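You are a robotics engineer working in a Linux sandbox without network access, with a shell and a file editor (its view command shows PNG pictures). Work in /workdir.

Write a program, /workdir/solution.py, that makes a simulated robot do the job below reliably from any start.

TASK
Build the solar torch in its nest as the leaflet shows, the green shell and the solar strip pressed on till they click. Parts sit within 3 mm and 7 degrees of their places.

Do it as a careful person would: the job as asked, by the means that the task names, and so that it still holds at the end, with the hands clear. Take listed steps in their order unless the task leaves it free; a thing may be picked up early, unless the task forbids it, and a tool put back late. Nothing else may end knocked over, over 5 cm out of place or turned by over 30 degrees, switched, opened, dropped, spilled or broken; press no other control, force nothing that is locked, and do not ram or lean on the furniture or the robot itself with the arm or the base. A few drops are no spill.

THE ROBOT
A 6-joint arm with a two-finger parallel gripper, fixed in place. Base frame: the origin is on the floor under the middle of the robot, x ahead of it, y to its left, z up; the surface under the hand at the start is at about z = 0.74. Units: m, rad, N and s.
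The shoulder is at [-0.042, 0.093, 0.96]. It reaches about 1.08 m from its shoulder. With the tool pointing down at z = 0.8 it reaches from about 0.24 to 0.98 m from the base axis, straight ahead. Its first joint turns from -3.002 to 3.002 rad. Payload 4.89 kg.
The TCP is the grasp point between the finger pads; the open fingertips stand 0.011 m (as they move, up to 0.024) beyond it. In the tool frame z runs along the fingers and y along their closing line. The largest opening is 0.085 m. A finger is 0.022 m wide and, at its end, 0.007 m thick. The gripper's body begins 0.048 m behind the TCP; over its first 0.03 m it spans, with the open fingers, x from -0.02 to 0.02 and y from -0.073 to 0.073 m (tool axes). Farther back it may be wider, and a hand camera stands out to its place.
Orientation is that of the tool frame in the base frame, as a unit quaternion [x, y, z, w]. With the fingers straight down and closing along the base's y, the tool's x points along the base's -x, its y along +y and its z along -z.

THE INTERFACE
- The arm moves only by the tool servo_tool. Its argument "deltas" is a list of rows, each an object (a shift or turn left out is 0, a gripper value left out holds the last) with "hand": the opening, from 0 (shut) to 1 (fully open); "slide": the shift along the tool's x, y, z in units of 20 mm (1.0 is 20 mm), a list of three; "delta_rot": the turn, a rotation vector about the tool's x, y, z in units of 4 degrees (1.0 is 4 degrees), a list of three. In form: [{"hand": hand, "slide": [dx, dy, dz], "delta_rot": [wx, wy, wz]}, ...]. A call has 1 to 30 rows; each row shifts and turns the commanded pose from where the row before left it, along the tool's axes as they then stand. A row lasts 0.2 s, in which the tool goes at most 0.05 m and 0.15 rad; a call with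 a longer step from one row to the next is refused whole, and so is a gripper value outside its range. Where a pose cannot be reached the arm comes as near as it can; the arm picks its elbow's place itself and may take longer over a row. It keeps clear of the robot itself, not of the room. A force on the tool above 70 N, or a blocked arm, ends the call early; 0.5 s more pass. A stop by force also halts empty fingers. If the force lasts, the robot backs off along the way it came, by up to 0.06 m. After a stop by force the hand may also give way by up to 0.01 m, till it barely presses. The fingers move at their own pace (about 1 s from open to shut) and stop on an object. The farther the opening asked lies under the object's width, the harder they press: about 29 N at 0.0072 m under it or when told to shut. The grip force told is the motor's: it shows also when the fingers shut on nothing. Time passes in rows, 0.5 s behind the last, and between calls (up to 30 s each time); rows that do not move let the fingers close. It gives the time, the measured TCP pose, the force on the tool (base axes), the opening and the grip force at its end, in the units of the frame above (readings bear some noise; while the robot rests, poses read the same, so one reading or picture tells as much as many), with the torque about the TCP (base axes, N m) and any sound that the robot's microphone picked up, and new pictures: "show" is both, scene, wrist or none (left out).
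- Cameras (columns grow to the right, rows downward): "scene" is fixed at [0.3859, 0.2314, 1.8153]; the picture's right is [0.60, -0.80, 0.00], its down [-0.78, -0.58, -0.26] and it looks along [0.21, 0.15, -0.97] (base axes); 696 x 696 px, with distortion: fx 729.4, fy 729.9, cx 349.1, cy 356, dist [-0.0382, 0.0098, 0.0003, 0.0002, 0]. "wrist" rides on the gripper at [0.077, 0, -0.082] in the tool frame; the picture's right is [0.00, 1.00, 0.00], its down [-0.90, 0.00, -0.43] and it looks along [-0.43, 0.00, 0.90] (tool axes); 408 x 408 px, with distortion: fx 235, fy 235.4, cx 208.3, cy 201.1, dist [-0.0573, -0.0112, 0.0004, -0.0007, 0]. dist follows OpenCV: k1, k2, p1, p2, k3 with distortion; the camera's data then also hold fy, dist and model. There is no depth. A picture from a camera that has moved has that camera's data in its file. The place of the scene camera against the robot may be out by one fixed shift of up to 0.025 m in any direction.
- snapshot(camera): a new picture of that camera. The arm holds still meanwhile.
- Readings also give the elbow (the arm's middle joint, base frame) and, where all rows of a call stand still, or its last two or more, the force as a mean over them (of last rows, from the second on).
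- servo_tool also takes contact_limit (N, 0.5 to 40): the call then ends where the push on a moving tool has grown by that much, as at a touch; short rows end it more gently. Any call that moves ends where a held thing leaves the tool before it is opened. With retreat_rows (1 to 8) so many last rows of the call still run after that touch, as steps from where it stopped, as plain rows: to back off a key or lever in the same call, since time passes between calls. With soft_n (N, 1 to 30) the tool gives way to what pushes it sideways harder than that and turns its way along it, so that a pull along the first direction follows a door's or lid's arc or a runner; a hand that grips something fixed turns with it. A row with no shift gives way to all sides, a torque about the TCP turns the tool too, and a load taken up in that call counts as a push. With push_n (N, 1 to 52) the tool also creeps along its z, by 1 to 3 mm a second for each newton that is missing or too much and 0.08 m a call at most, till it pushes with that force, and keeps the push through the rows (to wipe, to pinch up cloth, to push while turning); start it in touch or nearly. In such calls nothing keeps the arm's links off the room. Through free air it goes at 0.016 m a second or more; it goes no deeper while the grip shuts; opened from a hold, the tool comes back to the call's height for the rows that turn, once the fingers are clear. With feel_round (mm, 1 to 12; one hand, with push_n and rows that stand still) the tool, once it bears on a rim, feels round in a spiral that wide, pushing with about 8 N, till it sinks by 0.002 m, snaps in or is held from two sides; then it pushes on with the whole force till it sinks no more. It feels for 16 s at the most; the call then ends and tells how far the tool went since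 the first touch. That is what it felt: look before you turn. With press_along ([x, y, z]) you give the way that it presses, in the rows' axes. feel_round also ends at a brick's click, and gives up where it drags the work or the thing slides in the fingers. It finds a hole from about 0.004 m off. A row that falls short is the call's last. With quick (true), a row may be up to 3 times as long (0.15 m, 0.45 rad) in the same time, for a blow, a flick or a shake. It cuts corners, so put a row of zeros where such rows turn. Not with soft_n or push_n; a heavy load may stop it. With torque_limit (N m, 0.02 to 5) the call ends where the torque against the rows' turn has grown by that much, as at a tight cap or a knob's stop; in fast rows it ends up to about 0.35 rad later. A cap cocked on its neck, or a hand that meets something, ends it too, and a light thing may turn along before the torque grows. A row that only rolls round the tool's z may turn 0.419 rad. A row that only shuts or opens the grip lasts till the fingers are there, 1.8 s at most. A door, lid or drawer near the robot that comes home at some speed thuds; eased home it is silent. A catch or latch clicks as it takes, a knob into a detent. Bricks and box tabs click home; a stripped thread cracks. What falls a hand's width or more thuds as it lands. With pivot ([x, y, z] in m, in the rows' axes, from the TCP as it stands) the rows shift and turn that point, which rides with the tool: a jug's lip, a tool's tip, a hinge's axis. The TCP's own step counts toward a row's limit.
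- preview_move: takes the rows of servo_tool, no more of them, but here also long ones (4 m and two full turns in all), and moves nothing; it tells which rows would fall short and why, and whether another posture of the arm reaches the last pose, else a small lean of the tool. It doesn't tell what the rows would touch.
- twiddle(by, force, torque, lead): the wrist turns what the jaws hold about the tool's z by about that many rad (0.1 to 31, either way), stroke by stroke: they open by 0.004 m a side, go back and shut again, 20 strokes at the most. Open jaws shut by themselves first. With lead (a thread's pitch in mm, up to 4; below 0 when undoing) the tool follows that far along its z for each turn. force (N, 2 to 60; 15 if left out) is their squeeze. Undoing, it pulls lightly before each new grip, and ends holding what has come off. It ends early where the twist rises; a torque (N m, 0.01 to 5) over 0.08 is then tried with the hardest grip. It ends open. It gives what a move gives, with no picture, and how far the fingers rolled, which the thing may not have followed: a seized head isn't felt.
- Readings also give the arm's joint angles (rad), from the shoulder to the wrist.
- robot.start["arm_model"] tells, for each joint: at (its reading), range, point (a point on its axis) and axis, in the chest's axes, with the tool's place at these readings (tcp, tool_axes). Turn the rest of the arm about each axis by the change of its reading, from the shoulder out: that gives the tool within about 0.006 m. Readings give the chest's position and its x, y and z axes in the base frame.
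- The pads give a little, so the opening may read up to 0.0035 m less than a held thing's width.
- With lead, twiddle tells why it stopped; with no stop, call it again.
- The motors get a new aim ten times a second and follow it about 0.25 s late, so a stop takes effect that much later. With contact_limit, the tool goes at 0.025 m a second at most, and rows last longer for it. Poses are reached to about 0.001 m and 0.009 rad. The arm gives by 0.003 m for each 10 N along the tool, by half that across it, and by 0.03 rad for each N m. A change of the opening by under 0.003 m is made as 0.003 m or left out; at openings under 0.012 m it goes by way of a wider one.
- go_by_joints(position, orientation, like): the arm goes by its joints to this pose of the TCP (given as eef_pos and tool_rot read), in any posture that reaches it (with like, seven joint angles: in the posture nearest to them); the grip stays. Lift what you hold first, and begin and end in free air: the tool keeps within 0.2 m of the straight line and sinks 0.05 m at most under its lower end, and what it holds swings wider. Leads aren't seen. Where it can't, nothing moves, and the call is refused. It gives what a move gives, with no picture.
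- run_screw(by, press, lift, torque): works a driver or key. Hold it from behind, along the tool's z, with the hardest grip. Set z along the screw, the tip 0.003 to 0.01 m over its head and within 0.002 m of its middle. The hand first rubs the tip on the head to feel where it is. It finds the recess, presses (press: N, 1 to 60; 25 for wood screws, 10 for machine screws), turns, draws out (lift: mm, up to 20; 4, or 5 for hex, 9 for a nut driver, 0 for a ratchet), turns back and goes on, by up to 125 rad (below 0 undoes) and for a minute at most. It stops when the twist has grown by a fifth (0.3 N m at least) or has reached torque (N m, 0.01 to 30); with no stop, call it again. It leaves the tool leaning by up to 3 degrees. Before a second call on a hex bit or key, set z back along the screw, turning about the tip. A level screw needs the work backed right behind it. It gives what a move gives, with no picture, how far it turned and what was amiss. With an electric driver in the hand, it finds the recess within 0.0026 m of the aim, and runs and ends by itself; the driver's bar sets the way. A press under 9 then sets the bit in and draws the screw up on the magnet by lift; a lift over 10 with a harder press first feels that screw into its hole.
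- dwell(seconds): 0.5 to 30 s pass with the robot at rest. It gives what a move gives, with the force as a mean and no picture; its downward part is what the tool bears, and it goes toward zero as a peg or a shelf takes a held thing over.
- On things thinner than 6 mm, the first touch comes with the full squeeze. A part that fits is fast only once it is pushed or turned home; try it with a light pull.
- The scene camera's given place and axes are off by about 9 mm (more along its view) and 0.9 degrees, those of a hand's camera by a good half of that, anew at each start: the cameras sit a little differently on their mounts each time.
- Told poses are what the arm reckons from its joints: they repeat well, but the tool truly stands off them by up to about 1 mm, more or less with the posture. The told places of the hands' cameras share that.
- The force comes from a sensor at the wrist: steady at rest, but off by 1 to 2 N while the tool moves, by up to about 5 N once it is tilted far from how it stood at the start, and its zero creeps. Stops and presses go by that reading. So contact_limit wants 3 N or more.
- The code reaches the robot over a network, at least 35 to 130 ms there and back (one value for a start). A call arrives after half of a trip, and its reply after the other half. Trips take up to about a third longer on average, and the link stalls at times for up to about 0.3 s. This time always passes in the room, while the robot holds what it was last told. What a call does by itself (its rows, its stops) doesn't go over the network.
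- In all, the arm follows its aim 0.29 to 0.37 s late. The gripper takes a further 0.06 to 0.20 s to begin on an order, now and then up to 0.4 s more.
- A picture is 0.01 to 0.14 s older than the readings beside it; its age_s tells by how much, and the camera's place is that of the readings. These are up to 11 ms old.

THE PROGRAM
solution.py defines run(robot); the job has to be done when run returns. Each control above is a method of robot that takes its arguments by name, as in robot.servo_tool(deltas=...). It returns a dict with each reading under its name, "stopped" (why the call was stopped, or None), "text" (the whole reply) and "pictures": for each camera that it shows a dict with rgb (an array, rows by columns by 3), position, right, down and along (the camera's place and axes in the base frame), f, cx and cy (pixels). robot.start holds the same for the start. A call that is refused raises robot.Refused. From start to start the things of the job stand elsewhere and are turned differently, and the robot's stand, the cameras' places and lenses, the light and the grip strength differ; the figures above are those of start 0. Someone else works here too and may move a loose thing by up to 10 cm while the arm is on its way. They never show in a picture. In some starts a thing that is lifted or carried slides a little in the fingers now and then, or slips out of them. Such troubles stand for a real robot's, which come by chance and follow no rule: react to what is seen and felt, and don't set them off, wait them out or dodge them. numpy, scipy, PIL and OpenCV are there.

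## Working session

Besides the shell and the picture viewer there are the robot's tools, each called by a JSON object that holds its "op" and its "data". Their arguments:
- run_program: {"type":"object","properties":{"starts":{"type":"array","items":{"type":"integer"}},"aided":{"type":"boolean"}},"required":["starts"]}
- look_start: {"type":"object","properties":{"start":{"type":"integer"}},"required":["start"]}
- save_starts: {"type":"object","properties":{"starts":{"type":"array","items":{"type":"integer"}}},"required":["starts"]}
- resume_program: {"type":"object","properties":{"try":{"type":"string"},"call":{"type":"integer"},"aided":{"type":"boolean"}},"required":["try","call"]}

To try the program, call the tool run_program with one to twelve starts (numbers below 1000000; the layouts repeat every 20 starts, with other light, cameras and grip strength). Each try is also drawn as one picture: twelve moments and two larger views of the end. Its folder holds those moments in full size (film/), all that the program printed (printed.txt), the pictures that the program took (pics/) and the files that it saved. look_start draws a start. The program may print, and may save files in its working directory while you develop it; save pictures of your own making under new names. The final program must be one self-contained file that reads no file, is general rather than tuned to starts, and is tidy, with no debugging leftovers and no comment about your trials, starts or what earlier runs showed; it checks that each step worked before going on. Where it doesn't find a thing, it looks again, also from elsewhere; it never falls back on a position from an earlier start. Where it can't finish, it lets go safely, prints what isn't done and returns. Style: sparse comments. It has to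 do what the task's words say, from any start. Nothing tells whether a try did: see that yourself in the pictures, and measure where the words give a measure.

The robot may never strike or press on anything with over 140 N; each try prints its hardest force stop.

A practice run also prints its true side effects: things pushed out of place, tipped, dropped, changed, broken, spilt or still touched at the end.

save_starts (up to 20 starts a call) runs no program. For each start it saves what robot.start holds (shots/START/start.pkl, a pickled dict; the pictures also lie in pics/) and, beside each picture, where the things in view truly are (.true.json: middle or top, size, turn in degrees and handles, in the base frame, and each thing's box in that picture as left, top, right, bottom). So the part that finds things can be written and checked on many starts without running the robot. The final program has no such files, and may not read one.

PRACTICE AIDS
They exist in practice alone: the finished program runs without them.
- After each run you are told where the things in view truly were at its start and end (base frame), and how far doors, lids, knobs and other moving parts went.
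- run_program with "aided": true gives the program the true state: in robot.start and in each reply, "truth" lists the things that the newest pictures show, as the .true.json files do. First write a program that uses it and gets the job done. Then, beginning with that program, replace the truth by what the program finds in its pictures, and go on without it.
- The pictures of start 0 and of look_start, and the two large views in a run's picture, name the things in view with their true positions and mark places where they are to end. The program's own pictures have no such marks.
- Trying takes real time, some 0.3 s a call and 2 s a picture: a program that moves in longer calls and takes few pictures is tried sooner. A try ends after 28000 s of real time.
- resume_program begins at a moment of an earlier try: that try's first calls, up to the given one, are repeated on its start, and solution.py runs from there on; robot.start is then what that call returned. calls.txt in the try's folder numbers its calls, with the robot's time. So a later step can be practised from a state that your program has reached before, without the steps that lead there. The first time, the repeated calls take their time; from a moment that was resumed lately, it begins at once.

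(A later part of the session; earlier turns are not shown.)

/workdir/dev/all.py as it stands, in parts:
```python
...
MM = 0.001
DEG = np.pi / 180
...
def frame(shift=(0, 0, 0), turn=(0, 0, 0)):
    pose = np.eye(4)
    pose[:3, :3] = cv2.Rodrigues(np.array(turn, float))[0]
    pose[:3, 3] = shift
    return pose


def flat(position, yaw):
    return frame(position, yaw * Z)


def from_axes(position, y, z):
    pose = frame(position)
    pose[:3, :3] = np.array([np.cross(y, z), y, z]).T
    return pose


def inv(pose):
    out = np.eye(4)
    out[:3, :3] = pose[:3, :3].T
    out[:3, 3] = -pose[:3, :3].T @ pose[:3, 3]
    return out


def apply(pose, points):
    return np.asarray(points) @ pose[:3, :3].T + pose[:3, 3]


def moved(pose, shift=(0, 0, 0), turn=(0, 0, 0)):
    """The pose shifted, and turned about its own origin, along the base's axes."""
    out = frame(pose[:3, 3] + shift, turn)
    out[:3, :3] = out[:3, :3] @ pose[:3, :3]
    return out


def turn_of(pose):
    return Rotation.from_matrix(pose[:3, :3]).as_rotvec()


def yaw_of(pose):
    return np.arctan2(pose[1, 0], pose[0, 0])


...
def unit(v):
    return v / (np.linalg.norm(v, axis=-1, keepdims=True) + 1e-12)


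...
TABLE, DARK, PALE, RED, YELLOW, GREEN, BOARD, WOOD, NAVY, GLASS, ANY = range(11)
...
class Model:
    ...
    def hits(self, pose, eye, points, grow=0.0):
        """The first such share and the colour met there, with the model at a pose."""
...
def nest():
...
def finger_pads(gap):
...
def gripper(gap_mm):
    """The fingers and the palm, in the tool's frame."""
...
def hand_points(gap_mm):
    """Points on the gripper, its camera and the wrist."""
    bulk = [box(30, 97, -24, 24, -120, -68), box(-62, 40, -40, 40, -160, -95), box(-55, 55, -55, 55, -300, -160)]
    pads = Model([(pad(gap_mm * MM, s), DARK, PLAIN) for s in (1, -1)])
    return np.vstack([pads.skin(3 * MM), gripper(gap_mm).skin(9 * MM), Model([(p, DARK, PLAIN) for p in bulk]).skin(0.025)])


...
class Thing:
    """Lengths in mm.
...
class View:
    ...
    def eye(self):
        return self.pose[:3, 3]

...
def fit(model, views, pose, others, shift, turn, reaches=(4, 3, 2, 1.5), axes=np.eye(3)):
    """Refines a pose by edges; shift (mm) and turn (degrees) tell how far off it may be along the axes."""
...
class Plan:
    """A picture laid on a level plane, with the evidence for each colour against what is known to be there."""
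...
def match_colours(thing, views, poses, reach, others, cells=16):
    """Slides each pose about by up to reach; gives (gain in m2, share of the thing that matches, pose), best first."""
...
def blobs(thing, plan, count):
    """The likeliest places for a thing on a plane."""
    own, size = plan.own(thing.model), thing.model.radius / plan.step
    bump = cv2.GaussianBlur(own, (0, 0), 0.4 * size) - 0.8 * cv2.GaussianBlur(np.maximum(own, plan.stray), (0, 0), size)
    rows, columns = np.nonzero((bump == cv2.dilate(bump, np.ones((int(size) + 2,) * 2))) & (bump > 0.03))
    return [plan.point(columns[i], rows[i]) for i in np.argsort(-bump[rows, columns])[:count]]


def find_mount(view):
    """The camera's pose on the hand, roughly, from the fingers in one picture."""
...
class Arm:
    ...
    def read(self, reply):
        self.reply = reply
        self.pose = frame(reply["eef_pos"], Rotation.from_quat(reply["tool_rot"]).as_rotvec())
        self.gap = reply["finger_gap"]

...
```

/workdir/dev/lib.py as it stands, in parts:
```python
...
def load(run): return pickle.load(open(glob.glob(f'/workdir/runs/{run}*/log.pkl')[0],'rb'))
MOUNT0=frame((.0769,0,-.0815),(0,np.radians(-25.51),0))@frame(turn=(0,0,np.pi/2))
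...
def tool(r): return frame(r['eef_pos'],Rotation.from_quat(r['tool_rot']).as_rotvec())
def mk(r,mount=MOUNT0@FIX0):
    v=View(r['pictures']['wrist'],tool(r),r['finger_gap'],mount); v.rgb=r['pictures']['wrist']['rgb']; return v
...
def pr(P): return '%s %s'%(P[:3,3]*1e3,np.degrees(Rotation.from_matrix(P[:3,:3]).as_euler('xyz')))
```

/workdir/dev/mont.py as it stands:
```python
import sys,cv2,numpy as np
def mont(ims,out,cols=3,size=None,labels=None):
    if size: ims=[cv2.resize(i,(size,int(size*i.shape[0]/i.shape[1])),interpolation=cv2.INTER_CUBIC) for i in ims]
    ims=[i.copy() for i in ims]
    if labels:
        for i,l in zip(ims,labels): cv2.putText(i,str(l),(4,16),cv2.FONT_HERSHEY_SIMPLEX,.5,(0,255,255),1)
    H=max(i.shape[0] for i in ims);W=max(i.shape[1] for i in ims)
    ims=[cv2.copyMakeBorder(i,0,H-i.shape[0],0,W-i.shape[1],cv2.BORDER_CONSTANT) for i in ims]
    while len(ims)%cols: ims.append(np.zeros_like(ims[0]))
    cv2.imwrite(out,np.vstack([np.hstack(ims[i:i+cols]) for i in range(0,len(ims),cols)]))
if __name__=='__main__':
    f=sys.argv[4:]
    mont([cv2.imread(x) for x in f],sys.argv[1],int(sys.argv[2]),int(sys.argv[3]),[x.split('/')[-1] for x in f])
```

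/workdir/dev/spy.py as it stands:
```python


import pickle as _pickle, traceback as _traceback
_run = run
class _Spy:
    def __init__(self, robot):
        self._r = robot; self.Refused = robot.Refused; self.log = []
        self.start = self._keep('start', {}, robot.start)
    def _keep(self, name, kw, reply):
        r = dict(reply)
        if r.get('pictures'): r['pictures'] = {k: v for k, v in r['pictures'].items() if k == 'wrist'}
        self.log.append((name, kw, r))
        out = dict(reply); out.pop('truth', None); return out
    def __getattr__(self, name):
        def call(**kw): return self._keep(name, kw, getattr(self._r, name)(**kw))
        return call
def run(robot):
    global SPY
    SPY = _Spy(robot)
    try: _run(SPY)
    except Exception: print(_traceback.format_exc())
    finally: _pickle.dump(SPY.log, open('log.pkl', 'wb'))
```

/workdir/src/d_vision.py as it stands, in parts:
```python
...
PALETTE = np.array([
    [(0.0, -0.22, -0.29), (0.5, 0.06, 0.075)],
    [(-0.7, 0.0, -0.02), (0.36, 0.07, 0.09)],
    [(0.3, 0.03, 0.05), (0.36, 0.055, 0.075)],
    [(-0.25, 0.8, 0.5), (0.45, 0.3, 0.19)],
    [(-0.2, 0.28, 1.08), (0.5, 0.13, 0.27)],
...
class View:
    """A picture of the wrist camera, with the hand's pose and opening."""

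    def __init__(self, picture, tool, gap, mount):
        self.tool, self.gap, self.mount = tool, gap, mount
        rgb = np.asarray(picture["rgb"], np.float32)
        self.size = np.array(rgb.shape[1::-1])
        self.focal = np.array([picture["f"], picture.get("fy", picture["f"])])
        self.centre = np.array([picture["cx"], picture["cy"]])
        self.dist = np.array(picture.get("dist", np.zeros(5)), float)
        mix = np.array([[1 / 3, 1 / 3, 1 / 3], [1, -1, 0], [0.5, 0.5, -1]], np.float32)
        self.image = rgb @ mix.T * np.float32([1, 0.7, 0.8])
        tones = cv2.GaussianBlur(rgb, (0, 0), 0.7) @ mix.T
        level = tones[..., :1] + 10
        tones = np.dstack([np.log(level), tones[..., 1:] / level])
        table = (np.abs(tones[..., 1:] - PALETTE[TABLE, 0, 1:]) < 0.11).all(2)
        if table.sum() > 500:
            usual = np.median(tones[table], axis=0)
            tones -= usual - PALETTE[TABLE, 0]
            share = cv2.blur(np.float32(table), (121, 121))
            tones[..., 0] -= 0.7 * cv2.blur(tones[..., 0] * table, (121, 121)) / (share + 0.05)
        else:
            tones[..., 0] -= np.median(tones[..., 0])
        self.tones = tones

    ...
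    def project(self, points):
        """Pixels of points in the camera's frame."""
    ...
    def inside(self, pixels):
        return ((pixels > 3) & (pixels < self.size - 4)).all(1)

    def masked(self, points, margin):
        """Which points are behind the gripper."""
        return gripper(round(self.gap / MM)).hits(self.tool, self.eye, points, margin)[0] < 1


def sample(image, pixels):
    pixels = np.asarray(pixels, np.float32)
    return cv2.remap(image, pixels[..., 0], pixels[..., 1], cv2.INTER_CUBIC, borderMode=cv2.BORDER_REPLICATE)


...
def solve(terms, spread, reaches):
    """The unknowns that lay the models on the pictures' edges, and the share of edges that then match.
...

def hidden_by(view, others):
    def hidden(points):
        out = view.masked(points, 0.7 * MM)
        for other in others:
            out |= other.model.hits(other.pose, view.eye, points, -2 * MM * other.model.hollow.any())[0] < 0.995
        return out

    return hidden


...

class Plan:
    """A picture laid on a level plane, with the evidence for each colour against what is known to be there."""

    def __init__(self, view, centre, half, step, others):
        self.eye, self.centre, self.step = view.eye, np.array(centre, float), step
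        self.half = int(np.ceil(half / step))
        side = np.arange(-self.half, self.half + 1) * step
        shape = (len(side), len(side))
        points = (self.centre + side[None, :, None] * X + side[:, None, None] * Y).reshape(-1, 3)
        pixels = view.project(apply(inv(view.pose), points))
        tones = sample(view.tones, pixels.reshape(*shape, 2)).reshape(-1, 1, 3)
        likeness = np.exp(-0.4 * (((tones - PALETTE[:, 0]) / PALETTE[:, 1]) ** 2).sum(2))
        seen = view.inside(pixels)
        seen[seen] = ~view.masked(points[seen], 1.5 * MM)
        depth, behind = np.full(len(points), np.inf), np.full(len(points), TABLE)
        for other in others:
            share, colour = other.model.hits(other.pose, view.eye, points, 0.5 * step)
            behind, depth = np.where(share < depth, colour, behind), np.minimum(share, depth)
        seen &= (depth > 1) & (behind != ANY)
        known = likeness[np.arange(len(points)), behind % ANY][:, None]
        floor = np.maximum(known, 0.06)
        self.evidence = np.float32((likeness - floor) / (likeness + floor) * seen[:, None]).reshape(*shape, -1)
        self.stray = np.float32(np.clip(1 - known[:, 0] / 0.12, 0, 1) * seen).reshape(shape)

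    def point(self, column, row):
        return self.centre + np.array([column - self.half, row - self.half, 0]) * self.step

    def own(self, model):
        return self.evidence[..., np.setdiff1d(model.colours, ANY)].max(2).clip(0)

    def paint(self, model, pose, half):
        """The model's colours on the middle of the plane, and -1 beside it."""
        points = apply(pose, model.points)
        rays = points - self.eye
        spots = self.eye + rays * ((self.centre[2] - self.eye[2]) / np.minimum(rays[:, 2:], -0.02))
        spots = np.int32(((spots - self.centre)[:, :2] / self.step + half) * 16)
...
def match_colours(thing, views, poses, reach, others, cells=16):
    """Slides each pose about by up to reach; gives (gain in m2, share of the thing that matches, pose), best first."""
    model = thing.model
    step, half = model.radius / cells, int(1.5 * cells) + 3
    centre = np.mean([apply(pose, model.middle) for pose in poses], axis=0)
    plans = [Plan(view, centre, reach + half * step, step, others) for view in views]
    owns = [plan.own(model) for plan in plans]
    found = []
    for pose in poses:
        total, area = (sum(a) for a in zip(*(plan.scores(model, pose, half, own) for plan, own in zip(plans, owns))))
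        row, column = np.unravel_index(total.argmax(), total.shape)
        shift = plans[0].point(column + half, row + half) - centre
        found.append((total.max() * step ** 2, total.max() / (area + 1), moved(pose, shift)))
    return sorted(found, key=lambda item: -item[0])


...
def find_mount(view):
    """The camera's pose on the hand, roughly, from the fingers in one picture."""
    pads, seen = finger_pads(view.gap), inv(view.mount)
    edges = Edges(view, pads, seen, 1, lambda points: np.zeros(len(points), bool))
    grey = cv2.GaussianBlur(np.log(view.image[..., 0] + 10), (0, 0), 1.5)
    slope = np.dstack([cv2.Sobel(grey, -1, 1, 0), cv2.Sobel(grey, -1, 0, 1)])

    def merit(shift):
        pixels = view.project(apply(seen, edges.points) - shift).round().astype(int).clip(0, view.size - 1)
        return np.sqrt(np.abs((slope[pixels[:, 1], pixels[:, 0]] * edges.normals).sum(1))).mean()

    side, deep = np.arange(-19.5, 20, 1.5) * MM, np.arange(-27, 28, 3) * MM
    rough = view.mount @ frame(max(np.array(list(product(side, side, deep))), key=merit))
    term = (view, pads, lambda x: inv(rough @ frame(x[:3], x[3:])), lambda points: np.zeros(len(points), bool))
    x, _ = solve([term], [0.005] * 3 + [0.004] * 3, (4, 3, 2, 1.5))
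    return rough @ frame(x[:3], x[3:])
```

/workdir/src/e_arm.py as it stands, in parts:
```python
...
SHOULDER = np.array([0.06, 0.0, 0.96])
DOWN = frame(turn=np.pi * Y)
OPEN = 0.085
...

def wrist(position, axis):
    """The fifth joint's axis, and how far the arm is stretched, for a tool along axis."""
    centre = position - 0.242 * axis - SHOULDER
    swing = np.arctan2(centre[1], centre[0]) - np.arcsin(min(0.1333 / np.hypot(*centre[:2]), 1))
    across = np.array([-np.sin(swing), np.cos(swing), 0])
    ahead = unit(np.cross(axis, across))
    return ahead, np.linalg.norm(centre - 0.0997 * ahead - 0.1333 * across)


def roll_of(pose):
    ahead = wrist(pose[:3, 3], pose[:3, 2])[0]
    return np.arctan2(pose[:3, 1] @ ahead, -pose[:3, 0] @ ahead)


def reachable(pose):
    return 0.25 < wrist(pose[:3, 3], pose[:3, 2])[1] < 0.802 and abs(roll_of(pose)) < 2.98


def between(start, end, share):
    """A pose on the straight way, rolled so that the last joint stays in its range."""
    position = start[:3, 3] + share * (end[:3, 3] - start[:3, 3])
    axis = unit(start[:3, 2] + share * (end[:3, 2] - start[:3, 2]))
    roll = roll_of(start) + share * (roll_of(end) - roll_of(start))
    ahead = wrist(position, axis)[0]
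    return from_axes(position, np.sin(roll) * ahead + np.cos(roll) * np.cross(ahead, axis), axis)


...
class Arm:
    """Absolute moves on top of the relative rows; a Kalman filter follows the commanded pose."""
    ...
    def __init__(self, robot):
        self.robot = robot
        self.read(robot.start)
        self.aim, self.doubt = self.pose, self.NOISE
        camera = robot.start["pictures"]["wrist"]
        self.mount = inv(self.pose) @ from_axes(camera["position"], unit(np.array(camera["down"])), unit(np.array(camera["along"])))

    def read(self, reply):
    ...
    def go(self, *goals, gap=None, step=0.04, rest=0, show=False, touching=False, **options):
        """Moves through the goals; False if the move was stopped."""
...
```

View /workdir/pics/tables.png

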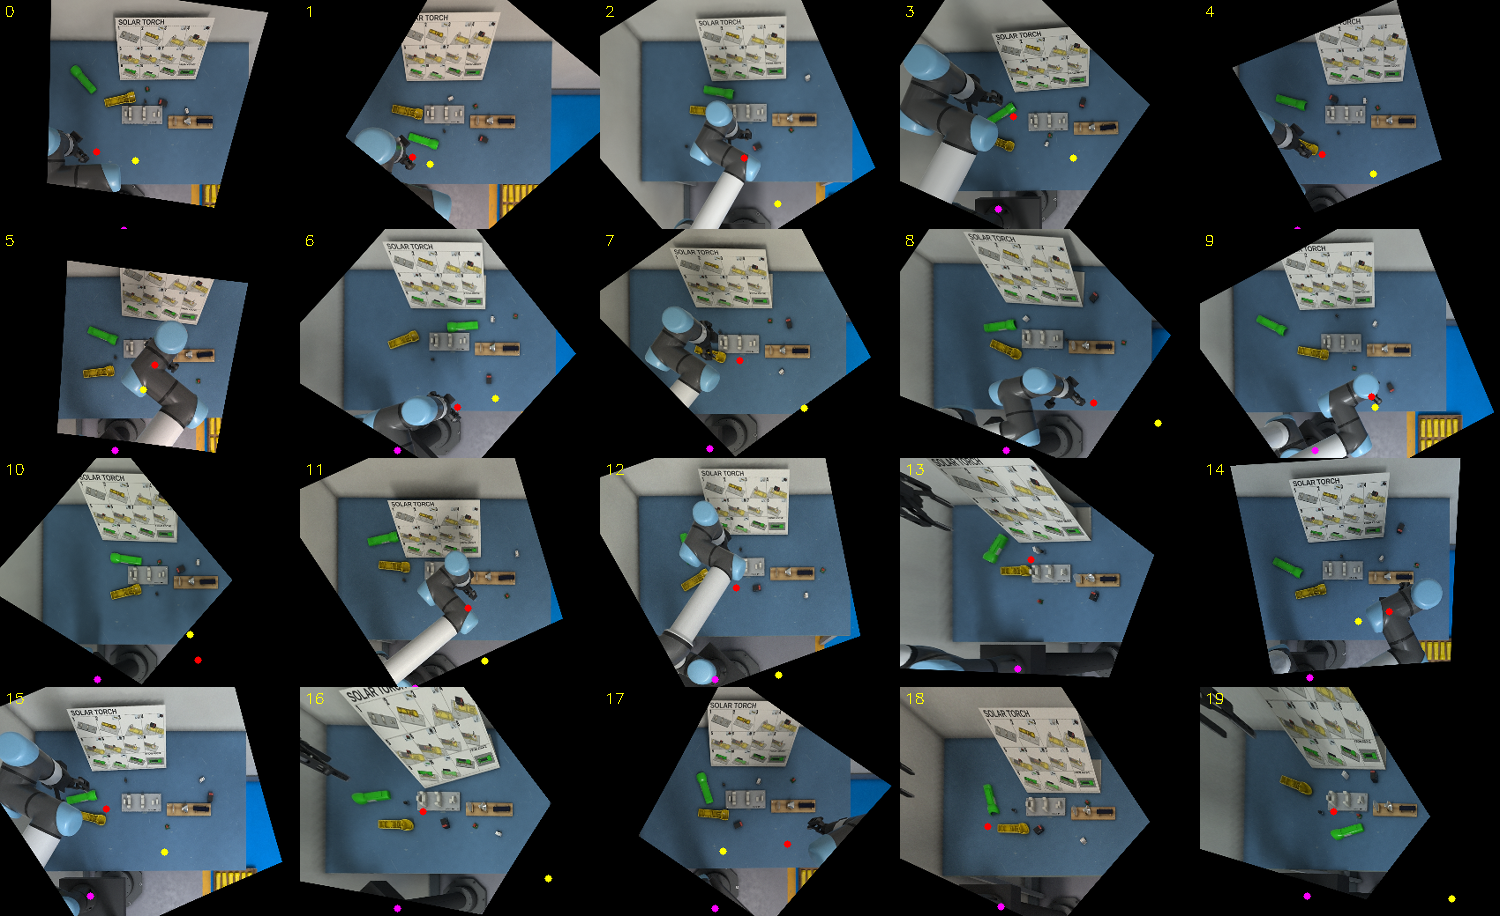

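```bash
cd /workdir; cat >> dev/lib.py <<'EOF'
TRUTH=pickle.load(open('/workdir/dev/truth.pkl','rb'))
def true_nest(s):
    t=TRUTH[s%20]['round lens']; return flat((*t['centre'][:2],.74),round(t['yaw']/45)*45*DEG)@frame((-.1805,.0396,0))
def spy(run,s): return pickle.load(open(f'/workdir/runs/{run}_start{s}/log.pkl','rb'))
def told(r):
    c=r['pictures']['wrist']; return inv(tool(r))@from_axes(c['position'],unit(np.array(c['down'])),unit(np.array(c['along'])))
EOF
cat > dev/t_nf.py <<'EOF'
exec(open('/workdir/dev/lib.py').read())
print(pr(true_nest(0)))
N=Thing('nest',nest())
for s in (2,3,5,6,7,8,9):
    L=spy('009',s); r0=L[0][2]
    t=time.time(); mount=find_mount(mk(r0,told(r0))); print(s,'mount',pr(inv(MOUNT0)@mount),time.time()-t)
    for i,(n,kw,r) in enumerate(L):
        if not r.get('pictures'): continue
        v=mk(r,mount); d=np.linalg.norm((v.eye-true_nest(s)[:3,3])[:2])
        if d>.4: continue
        t=time.time()
        plan=Plan(v,(*v.eye[:2],.748),.5,.006,[])
        out=[]
        for b in blobs(N,plan,4):
            for g,sh,P in match_colours(N,[v],[flat(b-.008*Z,y) for y in np.arange(36)*10*DEG],.04,[],24)[:1]:
                for Q in (P,P@frame(turn=np.pi*Z)):
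                    Q,q=fit(N.model,[v],Q,[],(8,8,1),(.1,.1,6),(5,4,3,2,1.5))
                    out.append((q,sh,Q))
        out.sort(key=lambda o:-o[0])
        print('  ',i,'d %.2f'%d,'t %.1f'%(time.time()-t),[('%.2f %.2f'%(q,sh),pr(inv(true_nest(s))@Q)) for q,sh,Q in out[:1]],['%.2f %.2f'%(q,sh) for q,sh,Q in out[1:5]])
EOF
python3 dev/t_nf.py
```

```text
[599.37 373.63 740.  ] [  0.   0. -45.]
2 mount [ 1.99 -7.26 11.87] [-0.03  0.23 -0.02] 0.9619848728179932
   0 d 0.32 t 0.3 [('0.84 0.70', '[ 0.48  0.94 -0.49] [-0.01  0.    0.26]')] ['0.58 0.70', '0.20 0.29', '0.20 0.38', '0.17 0.29']
   3 d 0.22 t 0.4 [('0.81 0.74', '[ 0.21  1.81 -0.29] [ 0.   -0.01  0.4 ]')] ['0.49 0.74', '0.42 0.14', '0.40 0.26', '0.39 0.14']
   4 d 0.11 t 0.3 [('0.90 0.71', '[-0.88  3.37 -1.06] [0.   0.02 0.25]')] ['0.64 0.71', '0.45 0.09', '0.44 0.09', '0.39 0.09']
3 mount [-3.76  1.08 -5.84] [-0.03  0.25 -0.02] 0.9174597263336182
   0 d 0.19 t 0.4 [('0.80 0.76', '[3.47 0.33 1.  ] [ 0.01 -0.03  0.27]')] ['0.59 0.76', '0.25 0.35', '0.23 0.35', '0.23 0.30']
   2 d 0.29 t 0.2 [('0.34 0.32', '[13.23  9.56  0.04] [-0.   -0.   -6.74]')] ['0.29 0.32', '0.20 0.70', '0.18 0.70']
   3 d 0.12 t 0.4 [('0.78 0.78', '[ 4.08  2.35 -0.42] [-0.   -0.01  0.5 ]')] ['0.56 0.78', '0.22 0.34', '0.20 0.34', '0.16 0.45']
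   4 d 0.31 t 0.3 [('0.74 0.66', '[ 1.31  6.47 -0.22] [0.   0.01 0.46]')] ['0.39 0.66', '0.17 0.61', '0.17 0.61', '0.05 0.68']
5 mount [-2.52  5.59 -7.34] [ 0.13 -0.08  0.03] 0.9203875064849854
   0 d 0.17 t 0.4 [('0.86 0.72', '[-0.85  1.42 -0.41] [0.01 0.01 0.32]')] ['0.61 0.72', '0.36 0.28', '0.33 0.28', '0.30 0.33']
   5 d 0.34 t 0.2 [('0.09 0.06', '[624.24 207.68  -0.  ] [ -0.    -0.   105.27]')] ['0.07 0.06', '0.00 0.68', '0.00 0.68']
   6 d 0.10 t 0.4 [('0.88 0.70', '[-0.79 -2.1  -0.54] [-0.01  0.01  0.28]')] ['0.70 0.70', '0.26 0.30', '0.25 0.47', '0.23 0.47']
   7 d 0.26 t 0.4 [('0.81 0.66', '[ 0.09 -2.3  -0.35] [-0.01  0.01  0.14]')] ['0.48 0.66', '0.22 0.39', '0.21 0.39', '0.21 0.61']
6 mount [2.86 0.77 6.58] [-0.15 -0.31 -0.02] 0.9079656600952148
   4 d 0.25 t 0.3 [('0.83 0.63', '[ 0.01 -1.47  0.4 ] [0.   0.02 0.13]')] ['0.45 0.10', '0.42 0.63', '0.33 0.10', '0.00 0.69']
   5 d 0.07 t 0.4 [('0.89 0.68', '[ 1.87 -0.26  0.4 ] [-0.01 -0.01  0.27]')] ['0.70 0.68', '0.27 0.52', '0.26 0.62', '0.26 0.52']
   6 d 0.34 t 0.3 [('0.83 0.49', '[ 3.04 -0.03  0.16] [-0.01 -0.01  0.27]')] ['0.52 0.49', '0.25 0.61', '0.17 0.61', '0.14 0.24']
7 mount [-3.01  1.84  0.06] [-0.11  0.18  0.35] 0.902348518371582
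   0 d 0.14 t 0.3 [('0.85 0.67', '[-2.48 -0.77 -1.06] [ 0.    0.02 -0.26]')] ['0.55 0.67', '0.35 0.35', '0.34 0.35', '0.29 0.53']
   3 d 0.34 t 0.4 [('0.77 0.59', '[2.6  1.13 0.2 ] [-0.01 -0.02 -0.19]')] ['0.49 0.59', '0.23 0.59', '0.22 0.59', '0.20 0.41']
   4 d 0.09 t 0.4 [('0.84 0.72', '[ 3.11  0.18 -0.19] [-0.01 -0.01 -0.13]')] ['0.55 0.72', '0.26 0.54', '0.26 0.54', '0.23 0.23']
   5 d 0.26 t 0.3 [('0.56 0.55', '[-5.05 -1.14 -0.17] [-0.   -0.    0.05]')] ['0.42 0.07', '0.39 0.55', '0.37 0.07', '0.21 0.69']
8 mount [ 2.26  1.23 15.41] [-0.05 -0.15 -0.15] 0.8952515125274658
   4 d 0.29 t 0.3 [('0.37 0.21', '[175.67 289.07  -0.16] [-0.    0.   87.15]')] ['0.32 0.21', '0.26 0.68', '0.18 0.68', '0.00 0.70']
   5 d 0.06 t 0.3 [('0.89 0.71', '[ 2.51 -1.22 -0.74] [-0.01 -0.01  0.13]')] ['0.73 0.71', '0.26 0.49', '0.24 0.49', '0.18 0.33']
   6 d 0.30 t 0.3 [('0.42 0.64', '[10.45 -0.64 -0.01] [ 0.   -0.01  0.05]')] ['0.41 0.64', '0.18 0.59', '0.14 0.59', '0.14 0.49']
9 mount [ 4.26 -0.06 -2.39] [ 0.02 -0.03  0.15] 0.8886702060699463
   0 d 0.36 t 0.2 [('0.78 0.43', '[ 1.22 -0.74 -0.7 ] [-0.02  0.01 -0.1 ]')] ['0.57 0.43', '0.03 0.57', '0.02 0.57']
   4 d 0.34 t 0.2 [('0.30 0.14', '[61.47 20.49 -0.01] [ -0.    -0.   -96.34]')] ['0.29 0.14', '0.00 0.67', '0.00 0.67']
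   5 d 0.09 t 0.3 [('0.87 0.66', '[ 2.44  0.66 -0.77] [ 0.   -0.01  0.03]')] ['0.69 0.66', '0.30 0.34', '0.26 0.51', '0.26 0.34']
   6 d 0.25 t 0.3 [('0.79 0.64', '[ 0.98  2.09 -0.1 ] [-0.   -0.01 -0.07]')] ['0.49 0.64', '0.24 0.55', '0.23 0.55', '0.18 0.55']
```

```bash
cd /workdir; python3 - <<'EOF'
import re
p='src/d_vision.py'; s=open(p).read()
a=s.index('class Plan:'); b=s.index('    def point(self, column, row):')
s=s[:a]+'''class Plan:
    """Pictures laid on a level plane, with the evidence for each colour against what is known to be there."""

    def __init__(self, views, centre, half, step, others):
        self.eye, self.centre, self.step = views[0].eye, np.array(centre, float), step
        self.half = int(np.ceil(half / step))
        side = np.arange(-self.half, self.half + 1) * step
        shape = (len(side), len(side))
        self.points = (self.centre + side[None, :, None] * X + side[:, None, None] * Y).reshape(-1, 3)
        sums = np.zeros((len(self.points), ANY + 2), np.float32)
        for view in views:
            pixels = view.project(apply(inv(view.pose), self.points))
            cells = np.flatnonzero(view.inside(pixels))
            cells = cells[~view.masked(self.points[cells], 1.5 * MM)]
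            depth, behind = np.full(len(cells), np.inf), np.full(len(cells), TABLE)
            for other in others:
                share, colour = other.model.hits(other.pose, view.eye, self.points[cells], 0.5 * step)
                behind, depth = np.where(share < depth, colour, behind), np.minimum(share, depth)
            free = (depth > 1) & (behind != ANY)
            tones = sample(view.tones, pixels.reshape(*shape, 2)).reshape(-1, 1, 3)[cells[free]]
            likeness = np.exp(-0.4 * (((tones - PALETTE[:, 0]) / PALETTE[:, 1]) ** 2).sum(2))
            known = likeness[np.arange(len(tones)), behind[free]][:, None]
            floor = np.maximum(known, 0.06)
            sums[cells[free]] += np.c_[(likeness - floor) / (likeness + floor), np.clip(1 - known / 0.12, 0, 1), np.ones(len(tones))]
        means = (sums / np.maximum(sums[:, -1:], 1)).reshape(*shape, -1)
        self.evidence, self.stray, self.seen = means[..., :ANY], means[..., ANY], means[..., -1] > 0

'''+s[b:]
s=s.replace("plans = [Plan(view, centre,","plans = [Plan([view], centre,")
s=s.replace('''        return gripper(round(self.gap / MM)).hits(self.tool, self.eye, points, margin)[0] < 1
''','''        return gripper(round(self.gap / MM)).hits(self.tool, self.eye, points, margin)[0] < 1

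    def sees(self, point):
        return self.inside(self.project(apply(inv(self.pose), [point])))[0] and not self.masked([point], 3 * MM)[0]
''')
s=s.replace('''    def __init__(self, picture, tool, gap, mount):
        self.tool, self.gap, self.mount = tool, gap, mount
''','''    def __init__(self, picture, tool, gap, mount):
        self.tool, self.gap, self.mount = tool, gap, mount
''')
s=s.replace('''def sample(image, pixels):''','''def camera_pose(picture):
    return from_axes(picture["position"], unit(np.array(picture["down"])), unit(np.array(picture["along"])))


def sample(image, pixels):''')
s+='''def calibrate(thing, views):
    """The camera's pose on the hand and the thing's pose, from the fingers and from views all round the thing."""
    mount = views[0].mount

    def camera(x):
        return mount @ frame(x[:3], x[3:6])

    def placed(x):
        return moved(thing.pose, x[6:9], x[9:])

    terms = [(v, thing.model, lambda x, v=v: inv(v.tool @ camera(x)) @ placed(x), hidden_by(v, [])) for v in views]
    terms.append((views[0], finger_pads(views[0].gap), lambda x: inv(camera(x)), nothing))
    x, quality = solve(terms, [0.004] * 3 + [0.015] * 3 + [0.005] * 3 + [0.0005, 0.0005, 0.02], (9, 7, 5, 4, 3, 2, 1.5))
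    return camera(x), placed(x), quality


'''
s=s.replace("lambda points: np.zeros(len(points), bool)","nothing")
s=s.replace('''def hidden_by(view, others):''','''def nothing(points):
    return np.zeros(len(points), bool)


def hidden_by(view, others):''')
open(p,'w').write(s)
p='src/e_arm.py'; s=open(p).read()
s=s.replace('''        camera = robot.start["pictures"]["wrist"]
        self.mount = inv(self.pose) @ from_axes(camera["position"], unit(np.array(camera["down"])), unit(np.array(camera["along"])))
''','''        self.mount = inv(self.pose) @ camera_pose(robot.start["pictures"]["wrist"])
''')
a=s.index('def wrist('); b=s.index('def between')
s=s[:a]+'''def wrist(position, axis):
    """For a tool along axis: the fifth joint's axis, and the middles of the three wrist joints."""
    last = position - 0.242 * axis
    x, y, _ = last - SHOULDER
    swing = np.arctan2(y, x) - np.arcsin(min(0.1333 / np.hypot(x, y), 1))
    across = np.array([-np.sin(swing), np.cos(swing), 0])
    ahead = unit(np.cross(axis, across))
    return ahead, np.array([last - 0.0997 * ahead - 0.1333 * across, last - 0.0997 * ahead, last])


def roll_of(pose):
    ahead = wrist(pose[:3, 3], pose[:3, 2])[0]
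    return np.arctan2(pose[:3, 1] @ ahead, -pose[:3, 0] @ ahead)


def reachable(pose):
    return 0.25 < np.linalg.norm(wrist(pose[:3, 3], pose[:3, 2])[1][0] - SHOULDER) < 0.802 and abs(roll_of(pose)) < 2.98


def arm_points(pose, gap):
    ball = 0.075 * unit(np.array(list(product((-1, 0, 1), repeat=3)), float))
    joints = wrist(pose[:3, 3], pose[:3, 2])[1]
    return np.vstack([apply(pose, hand_points(round(gap / MM))), (joints[:, None] + ball).reshape(-1, 3)])


'''+s[b:]
open(p,'w').write(s)
EOF
tail -c 600 src/d_vision.py; cat > dev/x4.py <<'EOF'
TOP = 0.74
def run(robot):
    arm = Arm(robot)
    arm.mount = find_mount(arm.view())
    picture = robot.start["pictures"]["scene"]
    scene = View(picture, frame((0, 0, 9)), OPEN, frame((0, 0, -9)) @ camera_pose(picture))
    plan = Plan([scene], (*scene.eye[:2], TOP), 1.5, 0.02, [])
    middle = plan.points[(plan.seen & (plan.stray < 0.1)).ravel()].mean(0)
    print('middle', middle)
    radial = np.arctan2(*(middle - SHOULDER)[1::-1])
    N = Thing('nest', nest())
    arm.go(moved(arm.aim, (1.07 - arm.pose[2, 3]) * Z))
    def over(point, heading, tilt):
        return flat((*point[:2], 1.07 + 0.242 * np.cos(tilt)), heading) @ DOWN @ frame(turn=tilt * Y) @ frame(0.242 * Z)
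    best = (0, None)
    for turn in (0, 90, -90):
        ok = arm.go(over(middle, radial + turn * DEG, 15 * DEG), rest=1, show=True); v = arm.view()
        plan = Plan([v], (*v.eye[:2], TOP + .008), .5, .006, [])
        for b in blobs(N, plan, 4):
            P = match_colours(N, [v], [flat(b - .008 * Z, y) for y in np.arange(36) * 10 * DEG], .04, [], 24)[0][2]
            for Q in (P, P @ frame(turn=np.pi * Z)):
                Q, q = fit(N.model, [v], Q, [], (8, 8, 1), (.1, .1, 6), (5, 4, 3, 2, 1.5))
                if q > best[0]: best = (q, Q)
        print(turn, ok, best[0], best[1][:3, 3])
        if best[0] > .72: break
    N.pose = best[1]
    radial = np.arctan2(*(N.pose[:3, 3] - SHOULDER)[1::-1])
    for turn in (-150, -90, -30, 30, 90, 150):
        P = over(N.pose[:3, 3], radial + turn * DEG, 35 * DEG)
        print(turn, reachable(P), roll_of(P), arm.go(P, rest=1, show=True))
    views = []
    for turn, tilt in ((135, 0), (45, 20), (-45, 0), (-135, 20)):
        P = flat(N.middle, radial + turn * DEG) @ DOWN @ frame(turn=tilt * DEG * Y) @ frame(-apply(arm.mount, .19 * Z))
        print(turn, reachable(P), roll_of(P), arm.go(P, rest=1, show=True)); views.append(arm.view())
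    mount, pose, q = calibrate(N, views)
    print(q, pose[:3, 3], yaw_of(pose) / DEG, (inv(arm.mount) @ mount)[:3, 3], turn_of(inv(arm.mount) @ mount))
EOF
cat > dev/t_mid.py <<'EOF'
exec(open('/workdir/dev/lib.py').read())
for s in range(20):
    S=pickle.load(open(f'shots/{s}/start.pkl','rb'))
    picture=S['pictures']['scene']
    scene = View(picture, frame((0, 0, 9)), OPEN, frame((0, 0, -9)) @ camera_pose(picture))
    plan = Plan([scene], (*scene.eye[:2], .74), 1.5, 0.02, [])
    pts=plan.points[(plan.seen & (plan.stray < 0.1)).ravel()]
    q=apply(inv(true_nest(s)),pts)
    print(s,len(q),q.mean(0),np.median(q,axis=0),np.percentile(q[:,:2],[.5,99.5],axis=0).T.ravel(), np.linalg.norm((pts.mean(0)-SHOULDER)[:2]),np.linalg.norm((true_nest(s)[:3,3]-SHOULDER)[:2]))
EOF
python3 dev/t_mid.py
```

```text
hing's pose, from the fingers and from views all round the thing."""
    mount = views[0].mount

    def camera(x):
        return mount @ frame(x[:3], x[3:6])

    def placed(x):
        return moved(thing.pose, x[6:9], x[9:])

    terms = [(v, thing.model, lambda x, v=v: inv(v.tool @ camera(x)) @ placed(x), hidden_by(v, [])) for v in views]
    terms.append((views[0], finger_pads(views[0].gap), lambda x: inv(camera(x)), nothing))
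    x, quality = solve(terms, [0.004] * 3 + [0.015] * 3 + [0.005] * 3 + [0.0005, 0.0005, 0.02], (9, 7, 5, 4, 3, 2, 1.5))
    return camera(x), placed(x), quality


0 1581 [0.01 0.01 0.  ] [0.01 0.02 0.  ] [-0.53  0.57 -0.38  0.43] 0.6708525224726832 0.6561410387999332
1 1570 [ 0.14 -0.03  0.  ] [ 0.17 -0.05  0.  ] [-0.5   0.84 -0.52  0.42] 0.7298739703546916 0.7147955472943083
2 1729 [-0.01 -0.02  0.  ] [ 0.03 -0.02  0.  ] [-0.57  0.59 -0.78  0.42] 0.7137078049959114 0.7357934560731021
3 1368 [-0.07 -0.04  0.  ] [-0.08 -0.04  0.  ] [-0.82  0.54 -0.42  0.38] 0.520651606219217 0.5879642931335202
4 1273 [-0.02 -0.01  0.  ] [-0.04 -0.    0.  ] [-0.57  0.5  -0.37  0.39] 0.6784196409925326 0.6986621262238899
5 1295 [-0.01 -0.03  0.  ] [-0.11 -0.01  0.  ] [-0.46  0.54 -0.42  0.39] 0.5815164546941866 0.6184706994166295
6 1796 [-0.02 -0.03  0.  ] [-0.06 -0.05  0.  ] [-0.56  0.61 -0.43  0.42] 0.6194875712524869 0.6522643860550159
7 1542 [0.01 0.02 0.  ] [0.08 0.06 0.  ] [-0.64  0.56 -0.38  0.42] 0.6480899090458933 0.6205433183912304
8 1782 [-0.05  0.01  0.  ] [-0.06  0.01  0.  ] [-0.62  0.6  -0.53  0.45] 0.6297621148618826 0.6336619111768601
9 1923 [-0.02 -0.02  0.  ] [-0.01 -0.03  0.  ] [-0.62  0.57 -0.61  0.41] 0.5951957813650637 0.6184706994166295
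10 1321 [-0.14 -0.05  0.  ] [-0.2  -0.07  0.  ] [-0.56  0.44 -0.38  0.38] 0.5606807457704519 0.6522643860550159
11 1539 [-0.01 -0.01  0.  ] [-0.04 -0.02  0.  ] [-0.59  0.6  -0.61  0.43] 0.6546341485925632 0.6667626822467433
12 1677 [0.01 0.01 0.  ] [ 0.04 -0.01  0.  ] [-0.59  0.59 -0.59  0.45] 0.6257271178954001 0.6184706994166295
13 1410 [ 0.02 -0.06  0.  ] [ 0.02 -0.1   0.  ] [-0.46  0.56 -0.38  0.38] 0.5018834152388648 0.5580000089605733
14 1686 [0.02 0.02 0.  ] [0.02 0.03 0.  ] [-0.56  0.58 -0.38  0.43] 0.6426849190126319 0.6205433183912304
15 1830 [ 0.01 -0.01  0.  ] [ 0.06 -0.04  0.  ] [-0.8   0.56 -0.56  0.4 ] 0.6044079248219913 0.6116796628955389
16 1690 [-0.13 -0.05  0.  ] [-0.19 -0.07  0.  ] [-0.67  0.55 -0.38  0.42] 0.5598603270226933 0.6519083991717306
17 1486 [ 0.04 -0.03  0.  ] [ 0.05 -0.05  0.  ] [-0.55  0.64 -0.36  0.4 ] 0.6030638828281868 0.6184706994166295
18 1438 [-0.1  -0.09  0.  ] [-0.17 -0.12  0.  ] [-0.57  0.55 -0.41  0.36] 0.5169330931932268 0.6383760725465828
19 1300 [-0.15 -0.05  0.  ] [-0.19 -0.08  0.  ] [-0.57  0.43 -0.36  0.4 ] 0.48235479551611904 0.5676724495692917
```

```bash
cd /workdir; cat src/a_*.py src/b_*.py src/c_*.py src/d_*.py src/e_*.py dev/x4.py dev/spy.py > solution.py
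```

```text
(no output)
```

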